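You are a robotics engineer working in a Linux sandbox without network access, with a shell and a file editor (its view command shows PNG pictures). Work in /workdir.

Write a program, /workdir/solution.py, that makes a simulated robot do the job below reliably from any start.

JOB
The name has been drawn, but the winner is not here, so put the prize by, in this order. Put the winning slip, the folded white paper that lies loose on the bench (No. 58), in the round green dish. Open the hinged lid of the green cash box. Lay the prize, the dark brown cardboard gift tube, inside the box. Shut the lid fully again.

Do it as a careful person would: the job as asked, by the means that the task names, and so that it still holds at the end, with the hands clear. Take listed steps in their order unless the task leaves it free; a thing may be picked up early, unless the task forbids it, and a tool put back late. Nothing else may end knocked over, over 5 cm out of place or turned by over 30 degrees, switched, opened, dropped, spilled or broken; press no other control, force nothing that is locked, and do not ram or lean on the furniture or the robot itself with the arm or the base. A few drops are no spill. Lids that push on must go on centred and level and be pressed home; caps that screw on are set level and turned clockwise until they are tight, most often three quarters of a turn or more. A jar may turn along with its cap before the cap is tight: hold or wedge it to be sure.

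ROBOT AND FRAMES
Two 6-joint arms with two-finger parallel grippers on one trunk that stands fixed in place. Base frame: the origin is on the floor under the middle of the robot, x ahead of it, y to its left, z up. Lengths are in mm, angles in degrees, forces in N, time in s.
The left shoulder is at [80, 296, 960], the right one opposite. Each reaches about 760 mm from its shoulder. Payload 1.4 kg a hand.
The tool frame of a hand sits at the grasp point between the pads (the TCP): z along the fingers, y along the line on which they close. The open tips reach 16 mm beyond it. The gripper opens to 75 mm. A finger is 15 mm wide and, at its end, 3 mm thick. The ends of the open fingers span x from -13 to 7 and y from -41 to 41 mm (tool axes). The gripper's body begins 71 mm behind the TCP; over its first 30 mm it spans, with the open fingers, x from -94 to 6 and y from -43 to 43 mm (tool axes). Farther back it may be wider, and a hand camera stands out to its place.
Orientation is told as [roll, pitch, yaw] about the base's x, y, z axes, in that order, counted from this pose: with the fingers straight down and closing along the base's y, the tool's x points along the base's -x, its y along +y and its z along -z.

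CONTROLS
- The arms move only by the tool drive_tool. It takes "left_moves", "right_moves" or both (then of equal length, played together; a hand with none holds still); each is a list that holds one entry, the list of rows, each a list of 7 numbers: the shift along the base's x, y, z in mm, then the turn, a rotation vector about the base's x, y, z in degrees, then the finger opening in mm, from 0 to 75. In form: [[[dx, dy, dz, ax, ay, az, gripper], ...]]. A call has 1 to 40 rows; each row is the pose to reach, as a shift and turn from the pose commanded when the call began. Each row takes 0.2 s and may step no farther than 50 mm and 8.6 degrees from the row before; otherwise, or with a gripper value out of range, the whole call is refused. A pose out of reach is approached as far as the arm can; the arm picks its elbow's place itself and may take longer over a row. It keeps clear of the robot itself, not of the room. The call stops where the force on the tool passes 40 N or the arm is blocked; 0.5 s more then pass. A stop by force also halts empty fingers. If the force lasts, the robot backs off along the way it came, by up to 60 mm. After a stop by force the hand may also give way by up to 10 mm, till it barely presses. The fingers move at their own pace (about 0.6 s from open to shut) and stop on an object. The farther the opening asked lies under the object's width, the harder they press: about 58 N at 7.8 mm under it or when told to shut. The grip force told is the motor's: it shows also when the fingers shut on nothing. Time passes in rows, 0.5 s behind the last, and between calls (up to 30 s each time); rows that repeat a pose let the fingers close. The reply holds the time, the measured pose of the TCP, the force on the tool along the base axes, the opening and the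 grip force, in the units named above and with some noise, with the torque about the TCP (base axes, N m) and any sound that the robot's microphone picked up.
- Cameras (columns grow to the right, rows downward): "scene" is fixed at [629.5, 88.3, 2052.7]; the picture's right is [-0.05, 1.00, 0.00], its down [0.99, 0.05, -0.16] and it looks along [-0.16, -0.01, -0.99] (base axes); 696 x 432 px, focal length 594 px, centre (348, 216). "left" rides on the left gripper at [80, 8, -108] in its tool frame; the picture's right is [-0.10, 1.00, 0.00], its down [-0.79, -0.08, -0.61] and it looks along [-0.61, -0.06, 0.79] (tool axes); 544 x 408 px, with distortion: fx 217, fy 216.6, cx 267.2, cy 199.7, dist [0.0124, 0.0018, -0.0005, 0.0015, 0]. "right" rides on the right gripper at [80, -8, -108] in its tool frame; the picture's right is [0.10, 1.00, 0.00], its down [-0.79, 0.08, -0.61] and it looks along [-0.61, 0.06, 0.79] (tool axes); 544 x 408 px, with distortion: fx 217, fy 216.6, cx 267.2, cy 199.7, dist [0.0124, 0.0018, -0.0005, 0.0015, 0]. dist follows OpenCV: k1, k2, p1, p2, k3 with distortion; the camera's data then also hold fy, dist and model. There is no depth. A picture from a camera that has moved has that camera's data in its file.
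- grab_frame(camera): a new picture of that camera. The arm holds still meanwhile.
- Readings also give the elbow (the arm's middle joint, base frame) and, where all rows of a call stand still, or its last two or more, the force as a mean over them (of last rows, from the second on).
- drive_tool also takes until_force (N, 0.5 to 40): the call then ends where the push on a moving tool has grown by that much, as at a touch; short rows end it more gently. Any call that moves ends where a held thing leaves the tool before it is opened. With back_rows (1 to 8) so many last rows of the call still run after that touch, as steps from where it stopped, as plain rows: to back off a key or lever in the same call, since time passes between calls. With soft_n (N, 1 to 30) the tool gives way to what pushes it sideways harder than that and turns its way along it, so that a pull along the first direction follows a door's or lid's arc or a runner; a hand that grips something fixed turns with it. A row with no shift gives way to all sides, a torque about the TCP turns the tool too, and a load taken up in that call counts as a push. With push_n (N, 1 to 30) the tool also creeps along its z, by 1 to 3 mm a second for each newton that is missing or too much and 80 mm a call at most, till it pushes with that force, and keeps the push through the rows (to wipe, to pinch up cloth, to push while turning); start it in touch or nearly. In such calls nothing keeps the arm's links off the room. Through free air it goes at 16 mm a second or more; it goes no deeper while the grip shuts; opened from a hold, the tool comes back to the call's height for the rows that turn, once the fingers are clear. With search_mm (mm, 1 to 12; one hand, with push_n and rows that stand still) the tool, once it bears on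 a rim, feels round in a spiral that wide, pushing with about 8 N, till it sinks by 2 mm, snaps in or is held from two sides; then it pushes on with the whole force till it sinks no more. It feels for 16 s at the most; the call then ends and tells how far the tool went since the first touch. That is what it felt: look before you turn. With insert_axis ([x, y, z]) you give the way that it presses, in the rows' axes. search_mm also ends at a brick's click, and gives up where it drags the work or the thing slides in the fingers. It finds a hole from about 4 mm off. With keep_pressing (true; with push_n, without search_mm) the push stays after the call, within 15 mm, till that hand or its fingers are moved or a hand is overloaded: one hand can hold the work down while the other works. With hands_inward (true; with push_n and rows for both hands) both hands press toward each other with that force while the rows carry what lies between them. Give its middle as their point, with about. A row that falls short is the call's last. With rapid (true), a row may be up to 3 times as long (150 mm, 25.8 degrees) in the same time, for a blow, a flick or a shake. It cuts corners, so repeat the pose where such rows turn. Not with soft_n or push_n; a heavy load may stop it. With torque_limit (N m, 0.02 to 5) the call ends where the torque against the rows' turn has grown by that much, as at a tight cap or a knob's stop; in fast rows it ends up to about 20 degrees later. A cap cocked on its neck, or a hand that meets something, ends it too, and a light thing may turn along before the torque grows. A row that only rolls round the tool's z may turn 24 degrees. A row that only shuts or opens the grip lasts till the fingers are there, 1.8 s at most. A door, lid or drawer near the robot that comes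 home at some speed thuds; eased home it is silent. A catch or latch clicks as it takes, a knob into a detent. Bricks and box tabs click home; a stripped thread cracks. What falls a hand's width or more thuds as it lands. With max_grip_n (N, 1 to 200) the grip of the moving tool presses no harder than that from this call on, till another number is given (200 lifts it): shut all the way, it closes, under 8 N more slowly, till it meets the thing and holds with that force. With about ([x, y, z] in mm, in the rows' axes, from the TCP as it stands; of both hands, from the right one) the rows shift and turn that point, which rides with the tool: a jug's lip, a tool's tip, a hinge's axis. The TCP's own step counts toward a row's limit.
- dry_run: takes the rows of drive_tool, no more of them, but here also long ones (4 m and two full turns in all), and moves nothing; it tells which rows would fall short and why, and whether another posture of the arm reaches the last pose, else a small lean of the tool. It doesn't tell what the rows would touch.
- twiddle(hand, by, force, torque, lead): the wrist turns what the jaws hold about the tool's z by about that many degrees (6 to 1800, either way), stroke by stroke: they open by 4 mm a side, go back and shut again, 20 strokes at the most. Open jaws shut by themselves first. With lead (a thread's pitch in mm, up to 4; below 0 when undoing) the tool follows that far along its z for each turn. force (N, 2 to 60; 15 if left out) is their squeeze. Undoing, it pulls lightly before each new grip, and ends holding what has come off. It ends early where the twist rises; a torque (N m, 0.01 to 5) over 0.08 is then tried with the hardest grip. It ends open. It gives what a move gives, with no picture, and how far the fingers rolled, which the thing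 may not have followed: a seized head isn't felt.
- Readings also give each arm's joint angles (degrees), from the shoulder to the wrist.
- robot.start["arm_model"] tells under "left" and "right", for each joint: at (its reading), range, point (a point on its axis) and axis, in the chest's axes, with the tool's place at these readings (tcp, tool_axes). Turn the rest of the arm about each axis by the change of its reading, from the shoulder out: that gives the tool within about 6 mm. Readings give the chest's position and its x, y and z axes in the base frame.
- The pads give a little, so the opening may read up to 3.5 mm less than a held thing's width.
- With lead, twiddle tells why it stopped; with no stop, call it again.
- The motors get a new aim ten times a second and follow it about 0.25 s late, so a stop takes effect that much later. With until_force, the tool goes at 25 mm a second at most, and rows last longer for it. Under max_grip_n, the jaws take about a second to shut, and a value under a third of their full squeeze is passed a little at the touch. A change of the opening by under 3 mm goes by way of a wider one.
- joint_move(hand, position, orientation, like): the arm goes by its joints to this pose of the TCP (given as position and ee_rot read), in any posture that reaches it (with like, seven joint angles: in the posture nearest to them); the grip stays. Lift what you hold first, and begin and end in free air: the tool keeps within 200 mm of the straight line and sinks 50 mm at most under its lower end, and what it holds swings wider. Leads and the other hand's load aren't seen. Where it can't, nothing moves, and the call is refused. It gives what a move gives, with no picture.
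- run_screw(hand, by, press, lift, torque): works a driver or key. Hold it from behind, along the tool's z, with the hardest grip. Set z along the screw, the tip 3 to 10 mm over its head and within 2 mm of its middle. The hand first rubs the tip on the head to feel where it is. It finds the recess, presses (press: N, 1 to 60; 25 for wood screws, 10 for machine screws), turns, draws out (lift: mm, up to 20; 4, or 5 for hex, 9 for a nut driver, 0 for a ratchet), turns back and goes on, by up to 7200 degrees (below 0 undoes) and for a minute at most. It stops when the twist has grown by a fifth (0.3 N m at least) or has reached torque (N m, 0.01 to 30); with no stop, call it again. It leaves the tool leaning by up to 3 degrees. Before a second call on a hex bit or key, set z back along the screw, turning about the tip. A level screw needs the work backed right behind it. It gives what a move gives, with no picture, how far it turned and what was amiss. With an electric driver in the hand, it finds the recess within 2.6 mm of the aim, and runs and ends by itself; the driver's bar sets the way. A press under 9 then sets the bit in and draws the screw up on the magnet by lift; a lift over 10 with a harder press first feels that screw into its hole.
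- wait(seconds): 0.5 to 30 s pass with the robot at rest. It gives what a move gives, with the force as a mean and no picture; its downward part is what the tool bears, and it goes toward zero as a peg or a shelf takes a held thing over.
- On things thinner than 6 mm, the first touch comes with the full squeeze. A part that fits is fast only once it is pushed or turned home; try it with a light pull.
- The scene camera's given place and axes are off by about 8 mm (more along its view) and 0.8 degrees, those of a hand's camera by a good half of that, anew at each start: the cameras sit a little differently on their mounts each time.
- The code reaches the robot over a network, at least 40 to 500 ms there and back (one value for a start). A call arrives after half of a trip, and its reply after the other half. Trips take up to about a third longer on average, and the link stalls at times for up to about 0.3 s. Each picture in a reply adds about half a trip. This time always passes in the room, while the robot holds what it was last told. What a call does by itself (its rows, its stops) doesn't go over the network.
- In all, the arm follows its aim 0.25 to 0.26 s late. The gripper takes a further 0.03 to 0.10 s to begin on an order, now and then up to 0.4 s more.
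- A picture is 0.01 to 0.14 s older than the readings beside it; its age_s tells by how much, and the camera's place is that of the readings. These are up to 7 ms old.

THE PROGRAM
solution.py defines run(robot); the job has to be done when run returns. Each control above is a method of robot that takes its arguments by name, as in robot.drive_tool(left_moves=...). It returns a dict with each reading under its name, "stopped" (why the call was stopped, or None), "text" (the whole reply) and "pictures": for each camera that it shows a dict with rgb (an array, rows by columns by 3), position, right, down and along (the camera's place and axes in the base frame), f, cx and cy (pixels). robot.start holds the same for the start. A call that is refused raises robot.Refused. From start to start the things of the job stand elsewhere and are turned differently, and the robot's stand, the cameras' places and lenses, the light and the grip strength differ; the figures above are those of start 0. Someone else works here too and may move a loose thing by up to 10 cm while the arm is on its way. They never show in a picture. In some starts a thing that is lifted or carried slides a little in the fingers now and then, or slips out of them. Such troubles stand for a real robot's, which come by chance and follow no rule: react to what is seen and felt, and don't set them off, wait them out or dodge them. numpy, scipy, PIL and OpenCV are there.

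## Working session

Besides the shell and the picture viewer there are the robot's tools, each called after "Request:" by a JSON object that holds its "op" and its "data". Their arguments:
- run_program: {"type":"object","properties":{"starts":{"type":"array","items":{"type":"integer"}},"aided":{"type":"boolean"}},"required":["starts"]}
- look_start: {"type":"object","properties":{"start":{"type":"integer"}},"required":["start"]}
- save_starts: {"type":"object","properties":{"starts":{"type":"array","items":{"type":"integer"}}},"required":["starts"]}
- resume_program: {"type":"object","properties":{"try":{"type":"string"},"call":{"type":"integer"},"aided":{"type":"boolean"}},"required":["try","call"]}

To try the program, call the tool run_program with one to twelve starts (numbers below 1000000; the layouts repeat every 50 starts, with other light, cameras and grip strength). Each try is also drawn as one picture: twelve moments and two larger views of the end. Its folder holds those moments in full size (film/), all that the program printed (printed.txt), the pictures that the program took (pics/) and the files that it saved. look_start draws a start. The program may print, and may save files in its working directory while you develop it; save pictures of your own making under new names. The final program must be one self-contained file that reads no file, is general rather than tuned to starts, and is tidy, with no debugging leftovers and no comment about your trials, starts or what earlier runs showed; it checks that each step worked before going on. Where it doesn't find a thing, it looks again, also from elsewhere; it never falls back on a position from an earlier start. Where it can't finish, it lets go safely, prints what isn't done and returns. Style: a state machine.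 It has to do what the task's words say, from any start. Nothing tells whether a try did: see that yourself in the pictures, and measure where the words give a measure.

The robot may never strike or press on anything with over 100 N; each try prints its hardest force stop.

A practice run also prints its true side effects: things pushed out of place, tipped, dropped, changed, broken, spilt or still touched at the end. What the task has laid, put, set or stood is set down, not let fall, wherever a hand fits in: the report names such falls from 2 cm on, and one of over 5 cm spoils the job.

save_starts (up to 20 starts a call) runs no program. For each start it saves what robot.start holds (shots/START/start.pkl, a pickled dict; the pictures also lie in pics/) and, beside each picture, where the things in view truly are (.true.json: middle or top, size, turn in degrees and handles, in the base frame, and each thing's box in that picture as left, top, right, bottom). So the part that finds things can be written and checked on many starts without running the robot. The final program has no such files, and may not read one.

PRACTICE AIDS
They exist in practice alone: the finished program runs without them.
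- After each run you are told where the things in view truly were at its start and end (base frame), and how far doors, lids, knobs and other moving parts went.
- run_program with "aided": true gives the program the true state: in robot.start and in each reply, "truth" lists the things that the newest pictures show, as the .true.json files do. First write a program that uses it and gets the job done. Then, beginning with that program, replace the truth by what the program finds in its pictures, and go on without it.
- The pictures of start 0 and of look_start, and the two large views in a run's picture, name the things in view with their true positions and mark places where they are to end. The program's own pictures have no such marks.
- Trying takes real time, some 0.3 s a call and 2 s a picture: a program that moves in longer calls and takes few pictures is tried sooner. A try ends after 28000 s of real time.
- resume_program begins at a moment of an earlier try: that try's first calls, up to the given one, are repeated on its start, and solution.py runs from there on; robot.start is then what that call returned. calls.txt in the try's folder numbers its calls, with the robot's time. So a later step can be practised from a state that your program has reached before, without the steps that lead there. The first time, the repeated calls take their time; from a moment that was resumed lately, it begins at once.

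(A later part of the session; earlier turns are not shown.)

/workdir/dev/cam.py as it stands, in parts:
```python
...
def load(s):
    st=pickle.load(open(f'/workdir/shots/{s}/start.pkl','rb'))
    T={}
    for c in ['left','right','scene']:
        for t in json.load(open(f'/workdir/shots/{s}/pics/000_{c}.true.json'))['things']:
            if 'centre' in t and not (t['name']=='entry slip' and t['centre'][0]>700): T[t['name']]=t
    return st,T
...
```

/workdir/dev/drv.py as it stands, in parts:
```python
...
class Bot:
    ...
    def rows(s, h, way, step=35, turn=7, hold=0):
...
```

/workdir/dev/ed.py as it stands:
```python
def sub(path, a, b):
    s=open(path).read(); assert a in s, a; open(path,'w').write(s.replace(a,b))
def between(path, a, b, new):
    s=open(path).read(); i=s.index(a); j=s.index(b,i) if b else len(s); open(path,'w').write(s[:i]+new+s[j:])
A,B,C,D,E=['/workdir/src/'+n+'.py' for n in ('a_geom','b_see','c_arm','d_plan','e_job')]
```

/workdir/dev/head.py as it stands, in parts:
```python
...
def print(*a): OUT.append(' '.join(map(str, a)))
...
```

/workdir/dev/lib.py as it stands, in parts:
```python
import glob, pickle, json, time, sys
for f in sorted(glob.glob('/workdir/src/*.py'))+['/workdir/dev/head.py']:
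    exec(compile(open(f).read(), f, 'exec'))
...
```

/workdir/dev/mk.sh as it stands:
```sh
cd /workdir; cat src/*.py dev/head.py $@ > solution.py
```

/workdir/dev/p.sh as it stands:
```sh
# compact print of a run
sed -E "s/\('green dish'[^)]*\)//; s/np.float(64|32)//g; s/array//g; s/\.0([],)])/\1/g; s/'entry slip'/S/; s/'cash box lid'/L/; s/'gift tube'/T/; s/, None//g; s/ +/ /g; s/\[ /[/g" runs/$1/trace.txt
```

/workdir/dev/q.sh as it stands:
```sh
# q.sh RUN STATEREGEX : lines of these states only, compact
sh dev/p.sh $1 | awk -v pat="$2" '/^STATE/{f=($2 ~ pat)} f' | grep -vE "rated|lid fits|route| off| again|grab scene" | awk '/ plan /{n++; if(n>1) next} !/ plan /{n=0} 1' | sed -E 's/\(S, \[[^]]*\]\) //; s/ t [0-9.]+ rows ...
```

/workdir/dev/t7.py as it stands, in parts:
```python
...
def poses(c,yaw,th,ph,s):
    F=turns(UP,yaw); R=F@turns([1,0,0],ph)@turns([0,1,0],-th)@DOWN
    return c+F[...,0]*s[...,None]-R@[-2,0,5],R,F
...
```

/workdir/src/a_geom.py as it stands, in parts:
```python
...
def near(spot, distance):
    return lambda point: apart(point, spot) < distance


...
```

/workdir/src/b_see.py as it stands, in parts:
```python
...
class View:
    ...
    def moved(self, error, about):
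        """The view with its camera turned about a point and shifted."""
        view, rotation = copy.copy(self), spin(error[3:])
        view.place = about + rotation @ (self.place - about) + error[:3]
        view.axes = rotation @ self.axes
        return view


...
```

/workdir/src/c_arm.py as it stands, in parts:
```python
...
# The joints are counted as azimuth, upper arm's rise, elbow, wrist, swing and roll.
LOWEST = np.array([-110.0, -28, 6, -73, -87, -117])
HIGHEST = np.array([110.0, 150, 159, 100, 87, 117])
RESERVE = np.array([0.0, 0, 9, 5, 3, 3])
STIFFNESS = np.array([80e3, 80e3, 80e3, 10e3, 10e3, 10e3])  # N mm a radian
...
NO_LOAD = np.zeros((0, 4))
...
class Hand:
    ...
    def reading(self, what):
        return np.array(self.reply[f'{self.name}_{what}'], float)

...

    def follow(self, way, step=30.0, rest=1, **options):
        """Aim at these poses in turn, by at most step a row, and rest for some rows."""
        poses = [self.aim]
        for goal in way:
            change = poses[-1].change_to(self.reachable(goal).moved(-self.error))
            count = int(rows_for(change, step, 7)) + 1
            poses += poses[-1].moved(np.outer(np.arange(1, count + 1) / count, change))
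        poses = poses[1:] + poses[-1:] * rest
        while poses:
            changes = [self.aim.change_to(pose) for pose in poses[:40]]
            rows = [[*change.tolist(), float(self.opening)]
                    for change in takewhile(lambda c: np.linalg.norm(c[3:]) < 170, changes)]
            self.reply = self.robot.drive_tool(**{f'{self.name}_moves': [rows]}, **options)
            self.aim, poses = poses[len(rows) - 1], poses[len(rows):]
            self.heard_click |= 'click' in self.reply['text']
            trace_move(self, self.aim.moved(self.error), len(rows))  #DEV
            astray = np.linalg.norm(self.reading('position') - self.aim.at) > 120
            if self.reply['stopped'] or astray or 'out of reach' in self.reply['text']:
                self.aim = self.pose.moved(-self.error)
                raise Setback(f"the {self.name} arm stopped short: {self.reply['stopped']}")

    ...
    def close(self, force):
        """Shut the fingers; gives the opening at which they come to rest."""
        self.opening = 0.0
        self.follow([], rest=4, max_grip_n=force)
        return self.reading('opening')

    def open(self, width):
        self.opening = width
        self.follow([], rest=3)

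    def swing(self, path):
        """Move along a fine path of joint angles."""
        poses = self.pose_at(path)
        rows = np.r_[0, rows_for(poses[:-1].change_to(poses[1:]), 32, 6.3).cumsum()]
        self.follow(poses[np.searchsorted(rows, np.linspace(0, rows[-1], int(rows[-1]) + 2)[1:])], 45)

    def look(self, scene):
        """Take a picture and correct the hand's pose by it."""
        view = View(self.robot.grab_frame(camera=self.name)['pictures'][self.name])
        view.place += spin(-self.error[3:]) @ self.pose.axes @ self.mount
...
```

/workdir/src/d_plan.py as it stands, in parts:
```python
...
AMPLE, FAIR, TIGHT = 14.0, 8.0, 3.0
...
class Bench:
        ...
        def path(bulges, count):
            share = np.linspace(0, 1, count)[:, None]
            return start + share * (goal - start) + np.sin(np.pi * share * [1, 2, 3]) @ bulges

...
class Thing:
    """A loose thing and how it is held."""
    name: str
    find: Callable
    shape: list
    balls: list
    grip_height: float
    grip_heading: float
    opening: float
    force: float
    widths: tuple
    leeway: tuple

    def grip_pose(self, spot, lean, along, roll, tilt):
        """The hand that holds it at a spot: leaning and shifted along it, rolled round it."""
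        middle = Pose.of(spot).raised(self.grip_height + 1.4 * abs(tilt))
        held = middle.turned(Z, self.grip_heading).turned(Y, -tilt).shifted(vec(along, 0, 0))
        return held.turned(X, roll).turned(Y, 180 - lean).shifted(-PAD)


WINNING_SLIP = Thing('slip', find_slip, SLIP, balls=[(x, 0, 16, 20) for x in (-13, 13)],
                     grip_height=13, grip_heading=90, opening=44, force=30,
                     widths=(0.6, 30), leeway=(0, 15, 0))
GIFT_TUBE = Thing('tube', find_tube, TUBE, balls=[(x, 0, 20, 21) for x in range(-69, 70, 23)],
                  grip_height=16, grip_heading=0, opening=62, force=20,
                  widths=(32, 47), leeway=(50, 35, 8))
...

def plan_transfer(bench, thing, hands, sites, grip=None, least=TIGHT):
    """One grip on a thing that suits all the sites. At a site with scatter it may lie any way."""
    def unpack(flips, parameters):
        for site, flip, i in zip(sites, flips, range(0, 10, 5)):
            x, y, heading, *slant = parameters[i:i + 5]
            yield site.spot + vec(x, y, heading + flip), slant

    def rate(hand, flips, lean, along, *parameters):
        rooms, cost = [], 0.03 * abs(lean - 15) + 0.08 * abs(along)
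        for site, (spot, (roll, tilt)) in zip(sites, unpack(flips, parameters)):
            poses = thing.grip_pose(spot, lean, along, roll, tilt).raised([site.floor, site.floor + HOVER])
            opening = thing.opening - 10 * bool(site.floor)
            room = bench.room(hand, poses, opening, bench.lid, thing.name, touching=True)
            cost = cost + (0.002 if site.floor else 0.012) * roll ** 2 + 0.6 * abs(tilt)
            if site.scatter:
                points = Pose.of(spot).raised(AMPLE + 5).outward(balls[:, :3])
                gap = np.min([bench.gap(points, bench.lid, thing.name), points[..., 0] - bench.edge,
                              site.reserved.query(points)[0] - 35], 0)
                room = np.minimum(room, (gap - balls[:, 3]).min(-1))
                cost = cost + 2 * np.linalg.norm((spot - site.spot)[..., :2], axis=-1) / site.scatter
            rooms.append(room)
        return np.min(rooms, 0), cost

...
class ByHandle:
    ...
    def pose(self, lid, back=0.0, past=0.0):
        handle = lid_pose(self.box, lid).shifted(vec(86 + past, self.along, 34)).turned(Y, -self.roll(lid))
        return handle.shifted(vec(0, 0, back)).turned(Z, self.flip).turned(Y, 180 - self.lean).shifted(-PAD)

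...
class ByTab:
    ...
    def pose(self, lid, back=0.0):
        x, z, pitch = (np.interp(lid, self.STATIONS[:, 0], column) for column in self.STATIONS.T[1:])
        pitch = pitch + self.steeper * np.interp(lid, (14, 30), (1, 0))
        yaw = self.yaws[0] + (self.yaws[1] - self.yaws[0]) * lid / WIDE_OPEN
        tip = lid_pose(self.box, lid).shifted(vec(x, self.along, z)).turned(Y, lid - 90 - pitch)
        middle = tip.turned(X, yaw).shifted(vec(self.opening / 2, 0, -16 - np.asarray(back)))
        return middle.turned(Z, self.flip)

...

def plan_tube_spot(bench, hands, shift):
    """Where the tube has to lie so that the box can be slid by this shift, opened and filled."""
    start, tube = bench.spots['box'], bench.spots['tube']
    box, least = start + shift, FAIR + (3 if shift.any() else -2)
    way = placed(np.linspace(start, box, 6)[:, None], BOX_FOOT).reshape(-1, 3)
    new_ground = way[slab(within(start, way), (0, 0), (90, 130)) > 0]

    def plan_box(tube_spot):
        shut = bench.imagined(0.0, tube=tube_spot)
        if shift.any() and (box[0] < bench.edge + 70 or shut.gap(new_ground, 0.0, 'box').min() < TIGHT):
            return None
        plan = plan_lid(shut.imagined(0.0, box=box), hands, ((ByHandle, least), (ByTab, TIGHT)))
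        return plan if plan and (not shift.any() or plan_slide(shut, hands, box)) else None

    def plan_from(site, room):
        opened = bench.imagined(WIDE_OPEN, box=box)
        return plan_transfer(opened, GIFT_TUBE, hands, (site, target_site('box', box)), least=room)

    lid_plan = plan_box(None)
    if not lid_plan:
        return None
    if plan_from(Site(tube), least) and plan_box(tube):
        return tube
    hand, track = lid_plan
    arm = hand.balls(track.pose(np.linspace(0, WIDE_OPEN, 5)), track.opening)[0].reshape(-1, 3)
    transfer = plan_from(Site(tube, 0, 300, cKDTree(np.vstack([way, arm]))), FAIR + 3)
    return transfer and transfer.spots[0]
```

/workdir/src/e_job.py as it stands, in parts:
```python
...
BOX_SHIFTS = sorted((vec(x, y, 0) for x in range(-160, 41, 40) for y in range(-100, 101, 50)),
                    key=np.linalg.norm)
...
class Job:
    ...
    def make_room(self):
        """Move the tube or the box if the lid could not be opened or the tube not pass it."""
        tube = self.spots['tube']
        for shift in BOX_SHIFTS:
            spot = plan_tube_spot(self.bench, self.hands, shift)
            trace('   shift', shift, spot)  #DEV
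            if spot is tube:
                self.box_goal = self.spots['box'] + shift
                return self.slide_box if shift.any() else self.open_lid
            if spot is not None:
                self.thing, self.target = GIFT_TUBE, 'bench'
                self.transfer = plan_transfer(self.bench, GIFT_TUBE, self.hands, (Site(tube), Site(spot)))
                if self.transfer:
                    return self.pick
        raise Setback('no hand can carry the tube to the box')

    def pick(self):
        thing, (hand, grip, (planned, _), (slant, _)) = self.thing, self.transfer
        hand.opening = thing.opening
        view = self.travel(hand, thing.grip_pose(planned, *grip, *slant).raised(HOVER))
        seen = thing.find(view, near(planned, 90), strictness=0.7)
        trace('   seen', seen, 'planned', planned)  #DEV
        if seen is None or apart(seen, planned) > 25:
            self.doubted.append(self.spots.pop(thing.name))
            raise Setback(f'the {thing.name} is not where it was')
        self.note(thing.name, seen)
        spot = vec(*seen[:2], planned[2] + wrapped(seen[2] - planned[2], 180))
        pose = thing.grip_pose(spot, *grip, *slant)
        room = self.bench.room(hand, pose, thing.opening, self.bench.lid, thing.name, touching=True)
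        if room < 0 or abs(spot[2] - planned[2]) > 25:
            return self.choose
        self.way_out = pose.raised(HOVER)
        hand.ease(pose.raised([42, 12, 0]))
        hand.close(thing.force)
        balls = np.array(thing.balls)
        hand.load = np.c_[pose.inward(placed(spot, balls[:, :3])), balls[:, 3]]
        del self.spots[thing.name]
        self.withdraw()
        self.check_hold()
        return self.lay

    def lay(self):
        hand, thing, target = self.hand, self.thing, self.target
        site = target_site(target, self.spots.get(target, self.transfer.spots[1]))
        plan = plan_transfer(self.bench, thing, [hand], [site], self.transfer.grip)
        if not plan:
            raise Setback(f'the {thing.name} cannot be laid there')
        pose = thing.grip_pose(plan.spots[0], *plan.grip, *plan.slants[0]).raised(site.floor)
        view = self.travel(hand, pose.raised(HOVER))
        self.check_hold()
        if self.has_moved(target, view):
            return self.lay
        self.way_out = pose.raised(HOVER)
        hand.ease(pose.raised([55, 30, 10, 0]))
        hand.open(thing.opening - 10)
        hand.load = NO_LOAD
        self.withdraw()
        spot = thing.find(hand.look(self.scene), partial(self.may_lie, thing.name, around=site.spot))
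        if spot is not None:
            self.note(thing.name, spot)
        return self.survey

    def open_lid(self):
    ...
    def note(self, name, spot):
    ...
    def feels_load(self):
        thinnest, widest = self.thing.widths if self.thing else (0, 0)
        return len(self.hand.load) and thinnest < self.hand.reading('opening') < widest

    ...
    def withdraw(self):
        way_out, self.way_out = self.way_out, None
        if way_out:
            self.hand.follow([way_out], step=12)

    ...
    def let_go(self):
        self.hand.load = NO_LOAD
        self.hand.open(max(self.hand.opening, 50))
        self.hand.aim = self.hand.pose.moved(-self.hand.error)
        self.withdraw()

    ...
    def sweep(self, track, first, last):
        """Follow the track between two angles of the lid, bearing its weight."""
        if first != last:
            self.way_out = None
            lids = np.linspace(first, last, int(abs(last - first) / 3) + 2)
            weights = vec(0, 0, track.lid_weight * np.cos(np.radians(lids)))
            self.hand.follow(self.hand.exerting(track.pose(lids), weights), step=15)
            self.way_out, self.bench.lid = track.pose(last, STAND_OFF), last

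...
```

```bash
cd /workdir && python - <<'E'
import pickle,sys
sys.path.insert(0,'.')
L=[e for e in pickle.load(open('runs/019_start96/log.pkl','rb')) if e[0] not in('state','start')]
for n in (52,54,55,56): print(L[n-1][1]['right_joint angles'])
E
cat > /tmp/e.py <<'E'
import sys; sys.path.insert(0,'/workdir/dev')
from ed import *
sub(C,'''LOWEST = np.array([-110.0, -28, 6, -73, -87, -117])
HIGHEST = np.array([110.0, 150, 159, 100, 87, 117])
RESERVE = np.array([0.0, 0, 9, 5, 3, 3])''','''LOWEST = np.array([-110.0, -28, 8, -70, -85, -115])
HIGHEST = np.array([110.0, 150, 156, 97, 85, 115])
RESERVE = np.array([0.0, 0, 6, 2, 1, 1])''')
sub(C,'''int(rows[-1]) + 2)[1:])], 45)
''','''int(rows[-1]) + 2)[1:])], 45)
        if np.linalg.norm(self.reading('position') - self.aim.at) > 18:
            self.reset_aim()
            self.follow(poses[-1:])
''')
sub(C,'''                self.aim = self.pose.moved(-self.error)
''','''                self.reset_aim()
''')
sub(C,'''    def follow(self''','''    def reset_aim(self):
        """Take the pose that is read for the one that is commanded."""
        self.aim = self.pose.moved(-self.error)

    def follow(self''')
sub(E,"        self.hand.aim = self.hand.pose.moved(-self.hand.error)\n","        self.hand.reset_aim()\n")
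sub(D,'''    opening: float
''','''    opening: float
    release: float
''')
sub(D,"opening=44, force=30","opening=46, release=62, force=30")
sub(D,"opening=62, force=20","opening=62, release=52, force=20")
sub(D,"opening = thing.opening - 10 * bool(site.floor)","opening = thing.release if site.floor else thing.opening")
sub(D,"sites, grip=None, least=TIGHT):","sites, grip=None, least=0.0):")
sub(D,"def plan_tube_spot(bench, hands, shift):","def plan_tube_spot(bench, hands, shift, least):")
sub(D,"    box, least = start + shift, FAIR + (3 if shift.any() else -2)\n","    box = start + shift\n")
sub(D,"arm]))), FAIR + 3)","arm]))), least + 2)")
sub(E,'''        for shift in BOX_SHIFTS:
            spot = plan_tube_spot(self.bench, self.hands, shift)
''','''        for least, shift in product((2 * TIGHT, TIGHT, 0), BOX_SHIFTS):
            spot = plan_tube_spot(self.bench, self.hands, shift, least + 4 * shift.any())
''')
sub(E,"if room < 0 or abs(","if room < -2 or abs(")
sub(E,'''        hand.open(thing.opening - 10)
        hand.load = NO_LOAD
        self.withdraw()
        spot = thing.find(hand.look(self.scene), partial(self.may_lie, thing.name, around=site.spot))
        if spot is not None:
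            self.note(thing.name, spot)
        return self.survey
''','''        hand.open(thing.release)
        self.withdraw()
        spot = thing.find(hand.look(self.scene), near(plan.spots[0], 60), strictness=0.7)
        if spot is None:
            hand.close(thing.force)
            if self.feels_load():
                return self.lay
        else:
            self.note(thing.name, spot)
        hand.load = NO_LOAD
        return self.survey
''')
sub(E,"return len(self.hand.load) and thinnest","return len(self.hand.load) and not self.hand.opening and thinnest")
sub(E,"np.cos(np.radians(lids)))","np.cos(np.radians(np.minimum(lids, 90))))")
E
python /tmp/e.py; sh dev/mk.sh; python -c "import solution"; for s in 0 64 87; do sh dev/q.sh 019_start$s 'shut_lid|press' | tail -6 | cut -c1-150; done;  for r in runs/01[89]_*; do sh dev/p.sh ${r#runs/} | awk '/^STATE/{f=($2=="lay"||$2=="pick"); if(f) printf " %s", $2} f&&/rated/{sub(/,.*/,""); sub(/.*\[/,""); printf " %s",$0}'; echo; done
```

```text
[55.1, 31.6, 0.0, 117.1, -66.2, 85.5, -105.1]
[55.2, 31.5, 0.0, 117.1, -66.2, 84.9, -105.3]
[55.2, 31.5, 0.0, 117.1, -66.2, 84.9, -105.3]
[59.8, 36.8, 0.0, 121.2, -74.9, 91.3, -105.0]
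 67 l n 3 aim [696. 79. 1122.] err [-1.8 2.4 4. ] [-0.1 -0.6 0. ] F [-1. 1. -1.] open 44.7 3.3 slack 19 
 68 l n 4 aim [696. 79. 1122.] err [-1.3 2.3 3.9] [0.3 -1. -0.2] F [-3. 1. 0.] open 11.9 16.0 slack 18 
 69 l n 16 aim [610. 149. 1129.] err [5.8 -3.1 -10.8] [2.3 0.9 0.9] F [3. -1. -0.] open 11.9 15.3 slack 8 
 70 l n 3 aim [610. 149. 1129.] err [3.1 -2.1 -4.9] [0.5 0.9 -0. ] F [-0. -0. 0.] open 60.2 0.2 slack 7 
 71 l n 23 aim [529. 214. 1016.] err [0.1 -1.8 -11.5] [0.3 2.2 0.6] F [1. -1. 0.] open 60.6 1.3 slack 39 
 72 l n 5 aim [495. 242. 1021.] err [4.2 -0.3 -2.6] [0. 0.1 0.1] F [4. -0. -1.] open 60.3 0.0 slack 34 ['heard: click']
 65 l n 3 aim [662. 215. 1124.] err [-2.4 -0.1 2.7] [0. 0. -0.] F [-4. 0. -1.] open 39.8 0.1 slack 30 
 66 l n 4 aim [662. 215. 1124.] err [-2.7 0. 1.9] [-0. 0.2 -0. ] F [-2. 1. 0.] open 11.8 11.6 slack 30 
 67 l n 16 aim [552. 209. 1129.] err [5.3 -2.5 -13. ] [-0.1 3.1 -0.7] F [2. -0. 1.] open 11.7 10.3 slack 6 
 68 l n 3 aim [552. 209. 1129.] err [1.8 -0.7 -3.4] [0. 0.8 -0.3] F [-0. -1. 0.] open 60.4 0.0 slack 3 
 69 l n 23 aim [449. 204. 1017.] err [-2.3 1.2 -10.5] [1.2 2.6 -0.5] F [2. -1. -2.] open 60.4 0.9 slack 26 
 70 l n 5 aim [404. 203. 1021.] err [4.5 -1.3 0.5] [-0.1 -0.3 -0.1] F [2. -1. 1.] open 60.1 0.0 slack 23 ['heard: click']
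 67 l n 3 aim [727. 94. 1121.] err [-2.3 -1.4 5.5] [-0.5 -0.5 0.1] F [-7. 2. -2.] open 41.6 0.0 slack 20 
 68 l n 4 aim [727. 94. 1121.] err [-1.7 -1.4 8. ] [-0.7 -1.1 0.1] F [-6. 2. 0.] open 13.2 11.1 slack 20 
 69 l n 16 aim [615. 97. 1132.] err [2.2 -2. -4.6] [0.9 1.7 -0.4] F [-1. 1. 2.] open 13.6 11.4 slack 7 
 70 l n 3 aim [615. 97. 1132.] err [0.3 0.1 0.9] [0.4 0.2 -0.2] F [0. 0. 1.] open 60.1 0.2 slack 5 
 71 l n 23 aim [514. 97. 1025.] err [-3.1 2.5 -20.9] [2.1 3.7 -0.4] F [3. 0. -1.] open 60.2 0.9 slack 15 
 72 l n 5 aim [468. 100. 1021.] err [2.5 -0.1 -0.2] [-0.1 0.1 -0.3] F [3. -1. 0.] open 60.0 0.0 slack 13 ['heard: click']

 pick (0.87 lay (0.96 (0.07 pick (1.69 lay (1.78
 pick (0.96 lay (0.98 (0.75 pick (1.23 lay (1.26
 pick (0.97 lay (0.97 (0.82 pick (1.7 lay (1.68
 pick (0.94 lay (0.96 (0.65 pick (1.53 lay (1.66
 pick (0.97 lay (0.98 ] pick (0.05 pick (0.04
 pick (0.91 lay (0.98 (0.75 pick (1.72 lay (1.57 pick (1.61 lay (1.6
 pick (0.95 lay (0.97 (0.76
 pick (0.97 lay (0.98 (0.75 pick (1.34 lay (1.63
 pick (0.96 lay (0.98 (0.78 pick (1.72 lay (1.71
 pick (0.88 lay (0.97 (0.68 pick (1.65 lay (1.71
 pick (0.92 lay (0.98 (0.61 pick (1.62 lay (1.67
```

Request:
{"op": "run_program", "data": {"starts": [16,58,51,53,54,55,56,57,60,61], "aided": true}}

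```text
start 16: the program ran to its end; ended at 355 s after 129 calls; force stops 0; side effects: none; picture: runs/020_start16/film.png
truly, at the start (base frame, mm): entry slip middle [482.0, -80.0, 918.0], its own corners [[458.0, -85.0, 910.0], [470.0, -90.0, 939.0], [479.0, -65.0, 939.0], [467.0, -61.0, 910.0]], 61% lying open; green dish middle [576.0, -132.0, 922.0], turned -88.0 degrees; cash box lid middle [561.0, 260.0, 986.0], turned to -0.0 degrees (shut 0.0, open 105.0); gift tube middle [421.0, 204.0, 930.0], turned 96.0 degrees; cash box middle [559.0, 260.0, 936.0], turned 87.0 degrees; narrow sheath middle [555.0, -354.0, 919.0], turned -99.0 degrees; yellow note middle [646.0, -324.0, 919.0], its own corners [[611.0, -278.0, 910.0], [620.0, -377.0, 910.0], [681.0, -372.0, 910.0], [672.0, -272.0, 910.0]], 94% lying open; yellow note middle [500.0, 550.0, 910.0], its own corners [[454.0, 595.0, 910.0], [472.0, 492.0, 910.0], [547.0, 505.0, 910.0], [528.0, 608.0, 910.0]], 100% lying open; short sheath middle [703.0, -349.0, 918.0], turned 99.0 degrees; yellow note middle [696.0, -176.0, 910.0], its own corners [[668.0, -118.0, 910.0], [650.0, -221.0, 910.0], [724.0, -234.0, 910.0], [743.0, -131.0, 911.0]], 100% lying open; curved sheath middle [524.0, -630.0, 926.0], turned -79.0 degrees
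truly, at the end (base frame, mm): entry slip middle [570.0, -114.0, 923.0], its own corners [[556.0, -92.0, 914.0], [557.0, -115.0, 948.0], [583.0, -115.0, 948.0], [582.0, -91.0, 914.0]], 58% lying open; green dish middle [576.0, -132.0, 922.0], turned -88.0 degrees; cash box lid middle [559.0, 253.0, 986.0], turned to -0.0 degrees (shut 0.0, open 105.0); yellow note middle [499.0, 558.0, 910.0], its own corners [[449.0, 599.0, 910.0], [475.0, 498.0, 910.0], [548.0, 516.0, 910.0], [523.0, 618.0, 910.0]], 100% lying open; narrow sheath middle [555.0, -354.0, 919.0], turned -99.0 degrees; curved sheath middle [524.0, -630.0, 926.0], turned -79.0 degrees; yellow note middle [500.0, 700.0, 910.0], its own corners [[484.0, 761.0, 910.0], [446.0, 668.0, 910.0], [517.0, 639.0, 910.0], [554.0, 732.0, 910.0]], 100% lying open; cash box middle [557.0, 253.0, 936.0], turned 87.0 degrees
truly, parts that move: cash box lid turns from 0 (shut) to 105 (open) degrees: -0 at the start, -0 to 105 on the way, -0 at the end
Done: the slip is in the dish and the tube is shut in the box.

start 58: the program ran to its end; ended at 294 s after 93 calls; force stops 0; side effects: none; picture: runs/020_start58/film.png
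truly, at the start (base frame, mm): entry slip middle [382.0, -30.0, 918.0], its own corners [[358.0, -35.0, 910.0], [370.0, -40.0, 939.0], [379.0, -15.0, 939.0], [367.0, -11.0, 910.0]], 61% lying open; green dish middle [458.0, -140.0, 922.0], turned 168.0 degrees; cash box lid middle [544.0, 171.0, 986.0], turned to -0.0 degrees (shut 0.0, open 105.0); gift tube middle [417.0, 373.0, 930.0], turned 148.0 degrees; curved sheath middle [424.0, -580.0, 926.0], turned -79.0 degrees; cash box middle [542.0, 171.0, 936.0], turned 88.0 degrees; narrow sheath middle [455.0, -304.0, 919.0], turned -99.0 degrees; yellow note middle [400.0, 600.0, 910.0], its own corners [[354.0, 645.0, 910.0], [372.0, 542.0, 910.0], [447.0, 555.0, 910.0], [428.0, 658.0, 910.0]], 100% lying open; russet sheath middle [595.0, -534.0, 919.0], turned -90.0 degrees; yellow note middle [546.0, -274.0, 919.0], its own corners [[511.0, -228.0, 910.0], [520.0, -327.0, 910.0], [581.0, -322.0, 910.0], [572.0, -222.0, 910.0]], 94% lying open; short sheath middle [603.0, -299.0, 918.0], turned 99.0 degrees
truly, at the end (base frame, mm): entry slip middle [459.0, -132.0, 924.0], its own corners [[439.0, -114.0, 914.0], [451.0, -145.0, 951.0], [474.0, -132.0, 949.0], [463.0, -106.0, 914.0]], 59% lying open; green dish middle [458.0, -140.0, 922.0], turned 168.0 degrees; cash box lid middle [519.0, 173.0, 986.0], turned to -0.0 degrees (shut 0.0, open 105.0); gift tube middle [417.0, 373.0, 930.0], turned 148.0 degrees; yellow note middle [400.0, 600.0, 910.0], its own corners [[354.0, 645.0, 910.0], [372.0, 542.0, 910.0], [447.0, 555.0, 910.0], [428.0, 658.0, 910.0]], 100% lying open; curved sheath middle [424.0, -580.0, 926.0], turned -79.0 degrees; narrow sheath middle [455.0, -304.0, 919.0], turned -99.0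 degrees; yellow note middle [400.0, 750.0, 910.0], its own corners [[384.0, 811.0, 910.0], [346.0, 718.0, 910.0], [417.0, 689.0, 910.0], [454.0, 782.0, 910.0]], 100% lying open; yellow note middle [546.0, -274.0, 919.0], its own corners [[511.0, -228.0, 910.0], [520.0, -327.0, 910.0], [581.0, -322.0, 910.0], [572.0, -222.0, 910.0]], 94% lying open; russet sheath middle [595.0, -534.0, 919.0], turned -90.0 degrees; cash box middle [517.0, 173.0, 936.0], turned 90.0 degrees
truly, parts that move: cash box lid turns from 0 (shut) to 105 (open) degrees: -0 at the start, -0 to -0 on the way, -0 at the end
Setback in open_lid: the fingers missed the lid
Setback in open_lid: the fingers missed the lid
Setback in open_lid: the fingers missed the lid
Setback in open_lid: the fingers missed the lid
Not done: the tube is not in the box.
Not done: the lid has not been shut over the tube.

start 51: the program ran to its end; ended at 189 s after 74 calls; force stops 0; side effects: none; picture: runs/020_start51/film.png
truly, at the start (base frame, mm): entry slip middle [482.0, -130.0, 918.0], its own corners [[458.0, -135.0, 910.0], [470.0, -140.0, 939.0], [479.0, -115.0, 939.0], [467.0, -111.0, 910.0]], 61% lying open; green dish middle [519.0, -227.0, 922.0], turned -7.0 degrees; cash box lid middle [581.0, 63.0, 986.0], turned to -0.0 degrees (shut 0.0, open 105.0); gift tube middle [476.0, 335.0, 930.0], turned 96.0 degrees; narrow sheath middle [555.0, -404.0, 919.0], turned -99.0 degrees; yellow note middle [500.0, 500.0, 910.0], its own corners [[454.0, 545.0, 910.0], [472.0, 442.0, 910.0], [547.0, 455.0, 910.0], [528.0, 558.0, 910.0]], 100% lying open; yellow note middle [646.0, -374.0, 919.0], its own corners [[611.0, -328.0, 910.0], [620.0, -427.0, 910.0], [681.0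, -422.0, 910.0], [672.0, -322.0, 910.0]], 94% lying open; cash box middle [583.0, 63.0, 936.0], turned -88.0 degrees; yellow note middle [696.0, -226.0, 910.0], its own corners [[668.0, -168.0, 910.0], [650.0, -271.0, 910.0], [724.0, -284.0, 910.0], [743.0, -181.0, 911.0]], 100% lying open; yellow note middle [500.0, 650.0, 910.0], its own corners [[484.0, 711.0, 910.0], [446.0, 618.0, 910.0], [517.0, 589.0, 910.0], [554.0, 682.0, 910.0]], 100% lying open; short sheath middle [703.0, -399.0, 918.0], turned 99.0 degrees
truly, at the end (base frame, mm): entry slip middle [524.0, -211.0, 923.0], its own corners [[509.0, -190.0, 914.0], [511.0, -209.0, 947.0], [537.0, -208.0, 947.0], [535.0, -188.0, 914.0]], 61% lying open; green dish middle [519.0, -227.0, 922.0], turned -7.0 degrees; cash box lid middle [584.0, 63.0, 986.0], turned to -0.0 degrees (shut 0.0, open 105.0); gift tube middle [587.0, 63.0, 934.0], turned -112.0 degrees; yellow note middle [500.0, 500.0, 910.0], its own corners [[454.0, 545.0, 910.0], [472.0, 442.0, 910.0], [547.0, 455.0, 910.0], [528.0, 558.0, 910.0]], 100% lying open; narrow sheath middle [555.0, -404.0, 919.0], turned -99.0 degrees; yellow note middle [500.0, 650.0, 910.0], its own corners [[484.0, 711.0, 910.0], [446.0, 618.0, 910.0], [517.0, 589.0, 910.0], [554.0, 682.0, 910.0]], 100% lying open
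truly, parts that move: cash box lid turns from 0 (shut) to 105 (open) degrees: -0 at the start, -0 to 105 on the way, -0 at the end
Done: the slip is in the dish and the tube is shut in the box.

start 53: the program ran to its end; ended at 191 s after 76 calls; force stops 0; side effects: none; picture: runs/020_start53/film.png
truly, at the start (base frame, mm): entry slip middle [432.0, -80.0, 918.0], its own corners [[408.0, -85.0, 910.0], [420.0, -90.0, 939.0], [429.0, -65.0, 939.0], [417.0, -61.0, 910.0]], 61% lying open; green dish middle [489.0, -192.0, 922.0], turned -11.0 degrees; cash box lid middle [519.0, 53.0, 986.0], turned to -0.0 degrees (shut 0.0, open 105.0); gift tube middle [414.0, 404.0, 930.0], turned 37.0 degrees; narrow sheath middle [505.0, -354.0, 919.0], turned -99.0 degrees; cash box middle [519.0, 55.0, 936.0], turned 10.0 degrees; yellow note middle [596.0, -324.0, 919.0], its own corners [[561.0, -278.0, 910.0], [570.0, -377.0, 910.0], [631.0, -372.0, 910.0], [622.0, -272.0, 910.0]], 94% lying open; yellow note middle [450.0, 550.0, 910.0], its own corners [[404.0, 595.0, 910.0], [422.0, 492.0, 910.0], [497.0, 505.0, 910.0], [478.0, 608.0, 910.0]], 100% lying open; yellow note middle [646.0, -176.0, 910.0], its own corners [[618.0, -118.0, 910.0], [600.0, -221.0, 910.0], [674.0, -234.0, 910.0], [693.0, -131.0, 911.0]], 100% lying open; short sheath middle [653.0, -349.0, 918.0], turned 99.0 degrees; curved sheath middle [474.0, -630.0, 926.0], turned -79.0 degrees; yellow note middle [710.0, -87.0, 910.0], its own corners [[683.0, -35.0, 910.0], [687.0, -140.0, 910.0], [738.0, -139.0, 911.0], [734.0, -34.0, 910.0]], 100% lying open
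truly, at the end (base frame, mm): entry slip middle [492.0, -181.0, 923.0], its own corners [[499.0, -155.0, 914.0], [482.0, -173.0, 949.0], [500.0, -191.0, 948.0], [517.0, -173.0, 914.0]], 67% lying open; green dish middle [489.0, -192.0, 922.0], turned -11.0 degrees; cash box lid middle [517.0, 56.0, 986.0], turned to -0.0 degrees (shut 0.0, open 105.0); yellow note middle [450.0, 550.0, 910.0], its own corners [[404.0, 595.0, 910.0], [422.0, 492.0, 910.0], [497.0, 505.0, 910.0], [478.0, 608.0, 910.0]], 100% lying open; narrow sheath middle [505.0, -354.0, 919.0], turned -99.0 degrees; curved sheath middle [474.0, -630.0, 926.0], turned -79.0 degrees; yellow note middle [596.0, -324.0, 919.0], its own corners [[561.0, -278.0, 910.0], [570.0, -377.0, 910.0], [631.0, -372.0, 910.0], [622.0, -272.0, 910.0]], 94% lying open
truly, parts that move: cash box lid turns from 0 (shut) to 105 (open) degrees: -0 at the start, -0 to 105 on the way, -0 at the end
Done: the slip is in the dish and the tube is shut in the box.

start 54: the program ran to its end; ended at 221 s after 77 calls; force stops 0; side effects: none; picture: runs/020_start54/film.png
truly, at the start (base frame, mm): entry slip middle [482.0, -80.0, 918.0], its own corners [[458.0, -85.0, 910.0], [470.0, -90.0, 939.0], [479.0, -65.0, 939.0], [467.0, -61.0, 910.0]], 61% lying open; green dish middle [510.0, -189.0, 922.0], turned 93.0 degrees; cash box lid middle [561.0, 103.0, 986.0], turned to -0.0 degrees (shut 0.0, open 105.0); gift tube middle [459.0, 343.0, 930.0], turned -100.0 degrees; narrow sheath middle [555.0, -354.0, 919.0], turned -99.0 degrees; yellow note middle [500.0, 550.0, 910.0], its own corners [[454.0, 595.0, 910.0], [472.0, 492.0, 910.0], [547.0, 505.0, 910.0], [528.0, 608.0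, 910.0]], 100% lying open; cash box middle [563.0, 103.0, 936.0], turned -92.0 degrees; yellow note middle [646.0, -324.0, 919.0], its own corners [[611.0, -278.0, 910.0], [620.0, -377.0, 910.0], [681.0, -372.0, 910.0], [672.0, -272.0, 910.0]], 94% lying open; short sheath middle [703.0, -349.0, 918.0], turned 99.0 degrees; yellow note middle [696.0, -176.0, 910.0], its own corners [[668.0, -118.0, 910.0], [650.0, -221.0, 910.0], [724.0, -234.0, 910.0], [743.0, -131.0, 911.0]], 100% lying open; curved sheath middle [524.0, -630.0, 926.0], turned -79.0 degrees
truly, at the end (base frame, mm): entry slip middle [500.0, -166.0, 922.0], its own corners [[476.0, -168.0, 914.0], [488.0, -173.0, 943.0], [501.0, -151.0, 942.0], [488.0, -145.0, 914.0]], 62% lying open; green dish middle [510.0, -189.0, 922.0], turned 93.0 degrees; cash box lid middle [568.0, 100.0, 986.0], turned to -0.0 degrees (shut 0.0, open 105.0); gift tube middle [582.0, 95.0, 934.0], turned 83.0 degrees; yellow note middle [500.0, 550.0, 910.0], its own corners [[454.0, 595.0, 910.0], [472.0, 492.0, 910.0], [547.0, 505.0, 910.0], [528.0, 608.0, 910.0]], 100% lying open; narrow sheath middle [555.0, -354.0, 919.0], turned -99.0 degrees; curved sheath middle [524.0, -630.0, 926.0], turned -79.0 degrees
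truly, parts that move: cash box lid turns from 0 (shut) to 105 (open) degrees: -0 at the start, -0 to 105 on the way, -0 at the end
Done: the slip is in the dish and the tube is shut in the box.

start 55: the program ran to its end; ended at 213 s after 75 calls; force stops 0; side effects: none; picture: runs/020_start55/film.png
truly, at the start (base frame, mm): entry slip middle [432.0, -80.0, 918.0], its own corners [[408.0, -85.0, 910.0], [420.0, -90.0, 939.0], [429.0, -65.0, 939.0], [417.0, -61.0, 910.0]], 61% lying open; green dish middle [453.0, -174.0, 922.0], turned 170.0 degrees; cash box lid middle [614.0, 159.0, 986.0], turned to -0.0 degrees (shut 0.0, open 105.0); gift tube middle [506.0, 335.0, 930.0], turned 176.0 degrees; narrow sheath middle [505.0, -354.0, 919.0], turned -99.0 degrees; yellow note middle [596.0, -324.0, 919.0], its own corners [[561.0, -278.0, 910.0], [570.0, -377.0, 910.0], [631.0, -372.0, 910.0], [622.0, -272.0, 910.0]], 94% lying open; curved sheath middle [474.0, -630.0, 926.0], turned -79.0 degrees; cash box middle [616.0, 159.0, 936.0], turned -95.0 degrees; yellow note middle [450.0, 550.0, 910.0], its own corners [[404.0, 595.0, 910.0], [422.0, 492.0, 910.0], [497.0, 505.0, 910.0], [478.0, 608.0, 910.0]], 100% lying open; short sheath middle [653.0, -349.0, 918.0], turned 99.0 degrees; yellow note middle [646.0, -176.0, 910.0], its own corners [[618.0, -118.0, 910.0], [600.0, -221.0, 910.0], [674.0, -234.0, 910.0], [693.0, -131.0, 911.0]], 100% lying open; russet sheath middle [645.0, -584.0, 919.0], turned -90.0 degrees
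truly, at the end (base frame, mm): entry slip middle [439.0, -141.0, 930.0], its own corners [[418.0, -123.0, 934.0], [433.0, -156.0, 952.0], [457.0, -147.0, 950.0], [443.0, -115.0, 935.0]], 59% lying open; green dish middle [453.0, -174.0, 922.0], turned 170.0 degrees; cash box lid middle [615.0, 159.0, 986.0], turned to -0.0 degrees (shut 0.0, open 105.0); yellow note middle [450.0, 550.0, 910.0], its own corners [[404.0, 595.0, 910.0], [422.0, 492.0, 910.0], [497.0, 505.0, 910.0], [478.0, 608.0, 910.0]], 100% lying open; narrow sheath middle [505.0, -354.0, 919.0], turned -99.0 degrees; curved sheath middle [474.0, -630.0, 926.0], turned -79.0 degrees; yellow note middle [596.0, -324.0, 919.0], its own corners [[561.0, -278.0, 910.0], [570.0, -377.0, 910.0], [631.0, -372.0, 910.0], [622.0, -272.0, 910.0]], 94% lying open
truly, parts that move: cash box lid turns from 0 (shut) to 105 (open) degrees: -0 at the start, -0 to 105 on the way, -0 at the end
Done: the slip is in the dish and the tube is shut in the box.

start 56: the program ran to its end; ended at 199 s after 72 calls; force stops 0; side effects: none; picture: runs/020_start56/film.png
truly, at the start (base frame, mm): entry slip middle [382.0, -30.0, 918.0], its own corners [[358.0, -35.0, 910.0], [370.0, -40.0, 939.0], [379.0, -15.0, 939.0], [367.0, -11.0, 910.0]], 61% lying open; green dish middle [475.0, -97.0, 922.0], turned -177.0 degrees; cash box lid middle [585.0, 164.0, 986.0], turned to -0.0 degrees (shut 0.0, open 105.0); gift tube middle [399.0, 373.0, 930.0], turned -4.0 degrees; curved sheath middle [424.0, -580.0, 926.0], turned -79.0 degrees; narrow sheath middle [455.0, -304.0, 919.0], turned -99.0 degrees; cash box middle [584.0, 166.0, 936.0], turned 22.0 degrees; yellow note middle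 [400.0, 600.0, 910.0], its own corners [[354.0, 645.0, 910.0], [372.0, 542.0, 910.0], [447.0, 555.0, 910.0], [428.0, 658.0, 910.0]], 100% lying open; yellow note middle [546.0, -274.0, 919.0], its own corners [[511.0, -228.0, 910.0], [520.0, -327.0, 910.0], [581.0, -322.0, 910.0], [572.0, -222.0, 910.0]], 94% lying open; russet sheath middle [595.0, -534.0, 919.0], turned -90.0 degrees; short sheath middle [603.0, -299.0, 918.0], turned 99.0 degrees
truly, at the end (base frame, mm): entry slip middle [473.0, -93.0, 923.0], its own corners [[456.0, -71.0, 914.0], [463.0, -108.0, 946.0], [488.0, -101.0, 947.0], [481.0, -66.0, 914.0]], 59% lying open; green dish middle [475.0, -97.0, 922.0], turned -177.0 degrees; cash box lid middle [584.0, 165.0, 986.0], turned to -0.0 degrees (shut 0.0, open 105.0); yellow note middle [400.0, 600.0, 910.0], its own corners [[354.0, 645.0, 910.0], [372.0, 542.0, 910.0], [447.0, 555.0, 910.0], [428.0, 658.0, 910.0]], 100% lying open; curved sheath middle [424.0, -580.0, 926.0], turned -79.0 degrees; narrow sheath middle [455.0, -304.0, 919.0], turned -99.0 degrees; yellow note middle [400.0, 750.0, 910.0], its own corners [[384.0, 811.0, 910.0], [346.0, 718.0, 910.0], [417.0, 689.0, 910.0], [454.0, 782.0, 910.0]], 100% lying open; yellow note middle [546.0, -274.0, 919.0], its own corners [[511.0, -228.0, 910.0], [520.0, -327.0, 910.0], [581.0, -322.0, 910.0], [572.0, -222.0, 910.0]], 94% lying open; russet sheath middle [595.0, -534.0, 919.0], turned -90.0 degrees
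truly, parts that move: cash box lid turns from 0 (shut) to 105 (open) degrees: -0 at the start, -0 to 105 on the way, -0 at the end
Done: the slip is in the dish and the tube is shut in the box.

start 57: the program ran to its end; ended at 183 s after 73 calls; force stops 0; side effects: none; picture: runs/020_start57/film.png
truly, at the start (base frame, mm): entry slip middle [382.0, -30.0, 918.0], its own corners [[358.0, -35.0, 910.0], [370.0, -40.0, 939.0], [379.0, -15.0, 939.0], [367.0, -11.0, 910.0]], 61% lying open; green dish middle [402.0, -143.0, 922.0], turned 96.0 degrees; cash box lid middle [555.0, 153.0, 986.0], turned to -0.0 degrees (shut 0.0, open 105.0); gift tube middle [410.0, 427.0, 930.0], turned -41.0 degrees; curved sheath middle [424.0, -580.0, 926.0], turned -79.0 degrees; narrow sheath middle [455.0, -304.0, 919.0], turned -99.0 degrees; cash box middle [555.0, 155.0, 936.0], turned -1.0 degrees; yellow note middle [400.0, 600.0, 910.0], its own corners [[354.0, 645.0, 910.0], [372.0, 542.0, 910.0], [447.0, 555.0, 910.0], [428.0, 658.0, 910.0]], 100% lying open; yellow note middle [546.0, -274.0, 919.0], its own corners [[511.0, -228.0, 910.0], [520.0, -327.0, 910.0], [581.0, -322.0, 910.0], [572.0, -222.0, 910.0]], 94% lying open; russet sheath middle [595.0, -534.0, 919.0], turned -90.0 degrees; short sheath middle [603.0, -299.0, 918.0], turned 99.0 degrees
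truly, at the end (base frame, mm): entry slip middle [397.0, -135.0, 924.0], its own corners [[371.0, -129.0, 914.0], [390.0, -146.0, 949.0], [407.0, -126.0, 949.0], [388.0, -109.0, 914.0]], 61% lying open; green dish middle [402.0, -143.0, 922.0], turned 96.0 degrees; cash box lid middle [552.0, 157.0, 986.0], turned to -0.0 degrees (shut 0.0, open 105.0); yellow note middle [400.0, 600.0, 910.0], its own corners [[354.0, 645.0, 910.0], [372.0, 542.0, 910.0], [447.0, 555.0, 910.0], [428.0, 658.0, 910.0]], 100% lying open; curved sheath middle [424.0, -580.0, 926.0], turned -79.0 degrees; narrow sheath middle [455.0, -304.0, 919.0], turned -99.0 degrees; yellow note middle [546.0, -274.0, 919.0], its own corners [[511.0, -228.0, 910.0], [520.0, -327.0, 910.0], [581.0, -322.0, 910.0], [572.0, -222.0, 910.0]], 94% lying open; russet sheath middle [595.0, -534.0, 919.0], turned -90.0 degrees
truly, parts that move: cash box lid turns from 0 (shut) to 105 (open) degrees: -0 at the start, -0 to 105 on the way, -0 at the end
Done: the slip is in the dish and the tube is shut in the box.

start 60: the program ran to its end; ended at 189 s after 75 calls; force stops 0; side effects: none; picture: runs/020_start60/film.png
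truly, at the start (base frame, mm): entry slip middle [432.0, -30.0, 918.0], its own corners [[408.0, -35.0, 910.0], [420.0, -40.0, 939.0], [429.0, -15.0, 939.0], [417.0, -11.0, 910.0]], 61% lying open; green dish middle [500.0, -145.0, 922.0], turned 175.0 degrees; cash box lid middle [637.0, 192.0, 986.0], turned to -0.0 degrees (shut 0.0, open 105.0); gift tube middle [497.0, 393.0, 930.0], turned -147.0 degrees; narrow sheath middle [505.0, -304.0, 919.0], turned -99.0 degrees; yellow note middle [596.0, -274.0, 919.0], its own corners [[561.0, -228.0, 910.0], [570.0, -327.0, 910.0], [631.0, -322.0, 910.0], [622.0, -222.0, 910.0]], 94% lying open; cash box middle [637.0, 194.0, 936.0], turned -6.0 degrees; short sheath middle [653.0, -299.0, 918.0], turned 99.0 degrees; yellow note middle [646.0, -126.0, 910.0], its own corners [[618.0, -68.0, 910.0], [600.0, -171.0, 910.0], [674.0, -184.0, 910.0], [693.0, -81.0, 911.0]], 100% lying open; yellow note middle [450.0, 600.0, 910.0], its own corners [[404.0, 645.0, 910.0], [422.0, 542.0, 910.0], [497.0, 555.0, 910.0], [478.0, 658.0, 910.0]], 100% lying open; curved sheath middle [474.0, -580.0, 926.0], turned -79.0 degrees
truly, at the end (base frame, mm): entry slip middle [498.0, -141.0, 923.0], its own corners [[479.0, -121.0, 914.0], [487.0, -151.0, 949.0], [512.0, -144.0, 949.0], [504.0, -115.0, 914.0]], 62% lying open; green dish middle [500.0, -145.0, 922.0], turned 175.0 degrees; cash box lid middle [637.0, 194.0, 986.0], turned to -0.0 degrees (shut 0.0, open 105.0); yellow note middle [450.0, 600.0, 910.0], its own corners [[404.0, 645.0, 910.0], [422.0, 542.0, 910.0], [497.0, 555.0, 910.0], [478.0, 658.0, 910.0]], 100% lying open; curved sheath middle [474.0, -580.0, 926.0], turned -79.0 degrees; narrow sheath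 middle [505.0, -304.0, 919.0], turned -99.0 degrees
truly, parts that move: cash box lid turns from 0 (shut) to 105 (open) degrees: -0 at the start, -0 to 105 on the way, -0 at the end
Done: the slip is in the dish and the tube is shut in the box.

start 61: the program ran to its end; ended at 325 s after 117 calls; force stops 0; side effects: none; picture: runs/020_start61/film.png
truly, at the start (base frame, mm): entry slip middle [432.0, -130.0, 918.0], its own corners [[408.0, -135.0, 910.0], [420.0, -140.0, 939.0], [429.0, -115.0, 939.0], [417.0, -111.0, 910.0]], 61% lying open; green dish middle [499.0, -247.0, 922.0], turned 178.0 degrees; cash box lid middle [568.0, 87.0, 986.0], turned to -0.0 degrees (shut 0.0, open 105.0); gift tube middle [453.0, 329.0, 930.0], turned 108.0 degrees; narrow sheath middle [505.0, -404.0, 919.0], turned -99.0 degrees; yellow note middle [450.0, 500.0, 910.0], its own corners [[404.0, 545.0, 910.0], [422.0, 442.0, 910.0], [497.0, 455.0, 910.0], [478.0, 558.0, 910.0]], 100% lying open; cash box middle [570.0, 86.0, 936.0], turned -111.0 degrees; yellow note middle [596.0, -374.0, 919.0], its own corners [[561.0, -328.0, 910.0], [570.0, -427.0, 910.0], [631.0, -422.0, 910.0], [622.0, -322.0, 910.0]], 94% lying open; yellow note middle [646.0, -226.0, 910.0], its own corners [[618.0, -168.0, 910.0], [600.0, -271.0, 910.0], [674.0, -284.0, 910.0], [693.0, -181.0, 911.0]], 100% lying open; short sheath middle [653.0, -399.0, 918.0], turned 99.0 degrees; yellow note middle [710.0, -137.0, 910.0], its own corners [[683.0, -85.0, 910.0], [687.0, -190.0, 910.0], [738.0, -189.0, 911.0], [734.0, -84.0, 910.0]], 100% lying open; yellow note middle [450.0, 650.0, 910.0], its own corners [[434.0, 711.0, 910.0], [396.0, 618.0, 910.0],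 [467.0, 589.0, 910.0], [504.0, 682.0, 910.0]], 100% lying open
truly, at the end (base frame, mm): entry slip middle [499.0, -233.0, 923.0], its own corners [[489.0, -207.0, 914.0], [486.0, -238.0, 949.0], [511.0, -241.0, 948.0], [514.0, -210.0, 914.0]], 61% lying open; green dish middle [499.0, -247.0, 922.0], turned 178.0 degrees; cash box lid middle [569.0, 86.0, 986.0], turned to -0.0 degrees (shut 0.0, open 105.0); yellow note middle [450.0, 500.0, 910.0], its own corners [[404.0, 545.0, 910.0], [422.0, 442.0, 910.0], [497.0, 455.0, 910.0], [478.0, 558.0, 910.0]], 100% lying open; narrow sheath middle [505.0, -404.0, 919.0], turned -99.0 degrees; yellow note middle [450.0, 650.0, 910.0], its own corners [[434.0, 711.0, 910.0], [396.0, 618.0, 910.0], [467.0, 589.0, 910.0], [504.0, 682.0, 910.0]], 100% lying open; curved sheath middle [474.0, -680.0, 926.0], turned -79.0 degrees; yellow note middle [596.0, -374.0, 919.0], its own corners [[561.0, -328.0, 910.0], [570.0, -427.0, 910.0], [631.0, -422.0, 910.0], [622.0, -322.0, 910.0]], 94% lying open
truly, parts that move: cash box lid turns from 0 (shut) to 105 (open) degrees: -0 at the start, -0 to 105 on the way, -0 at the end
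Done: the slip is in the dish and the tube is shut in the box.
```

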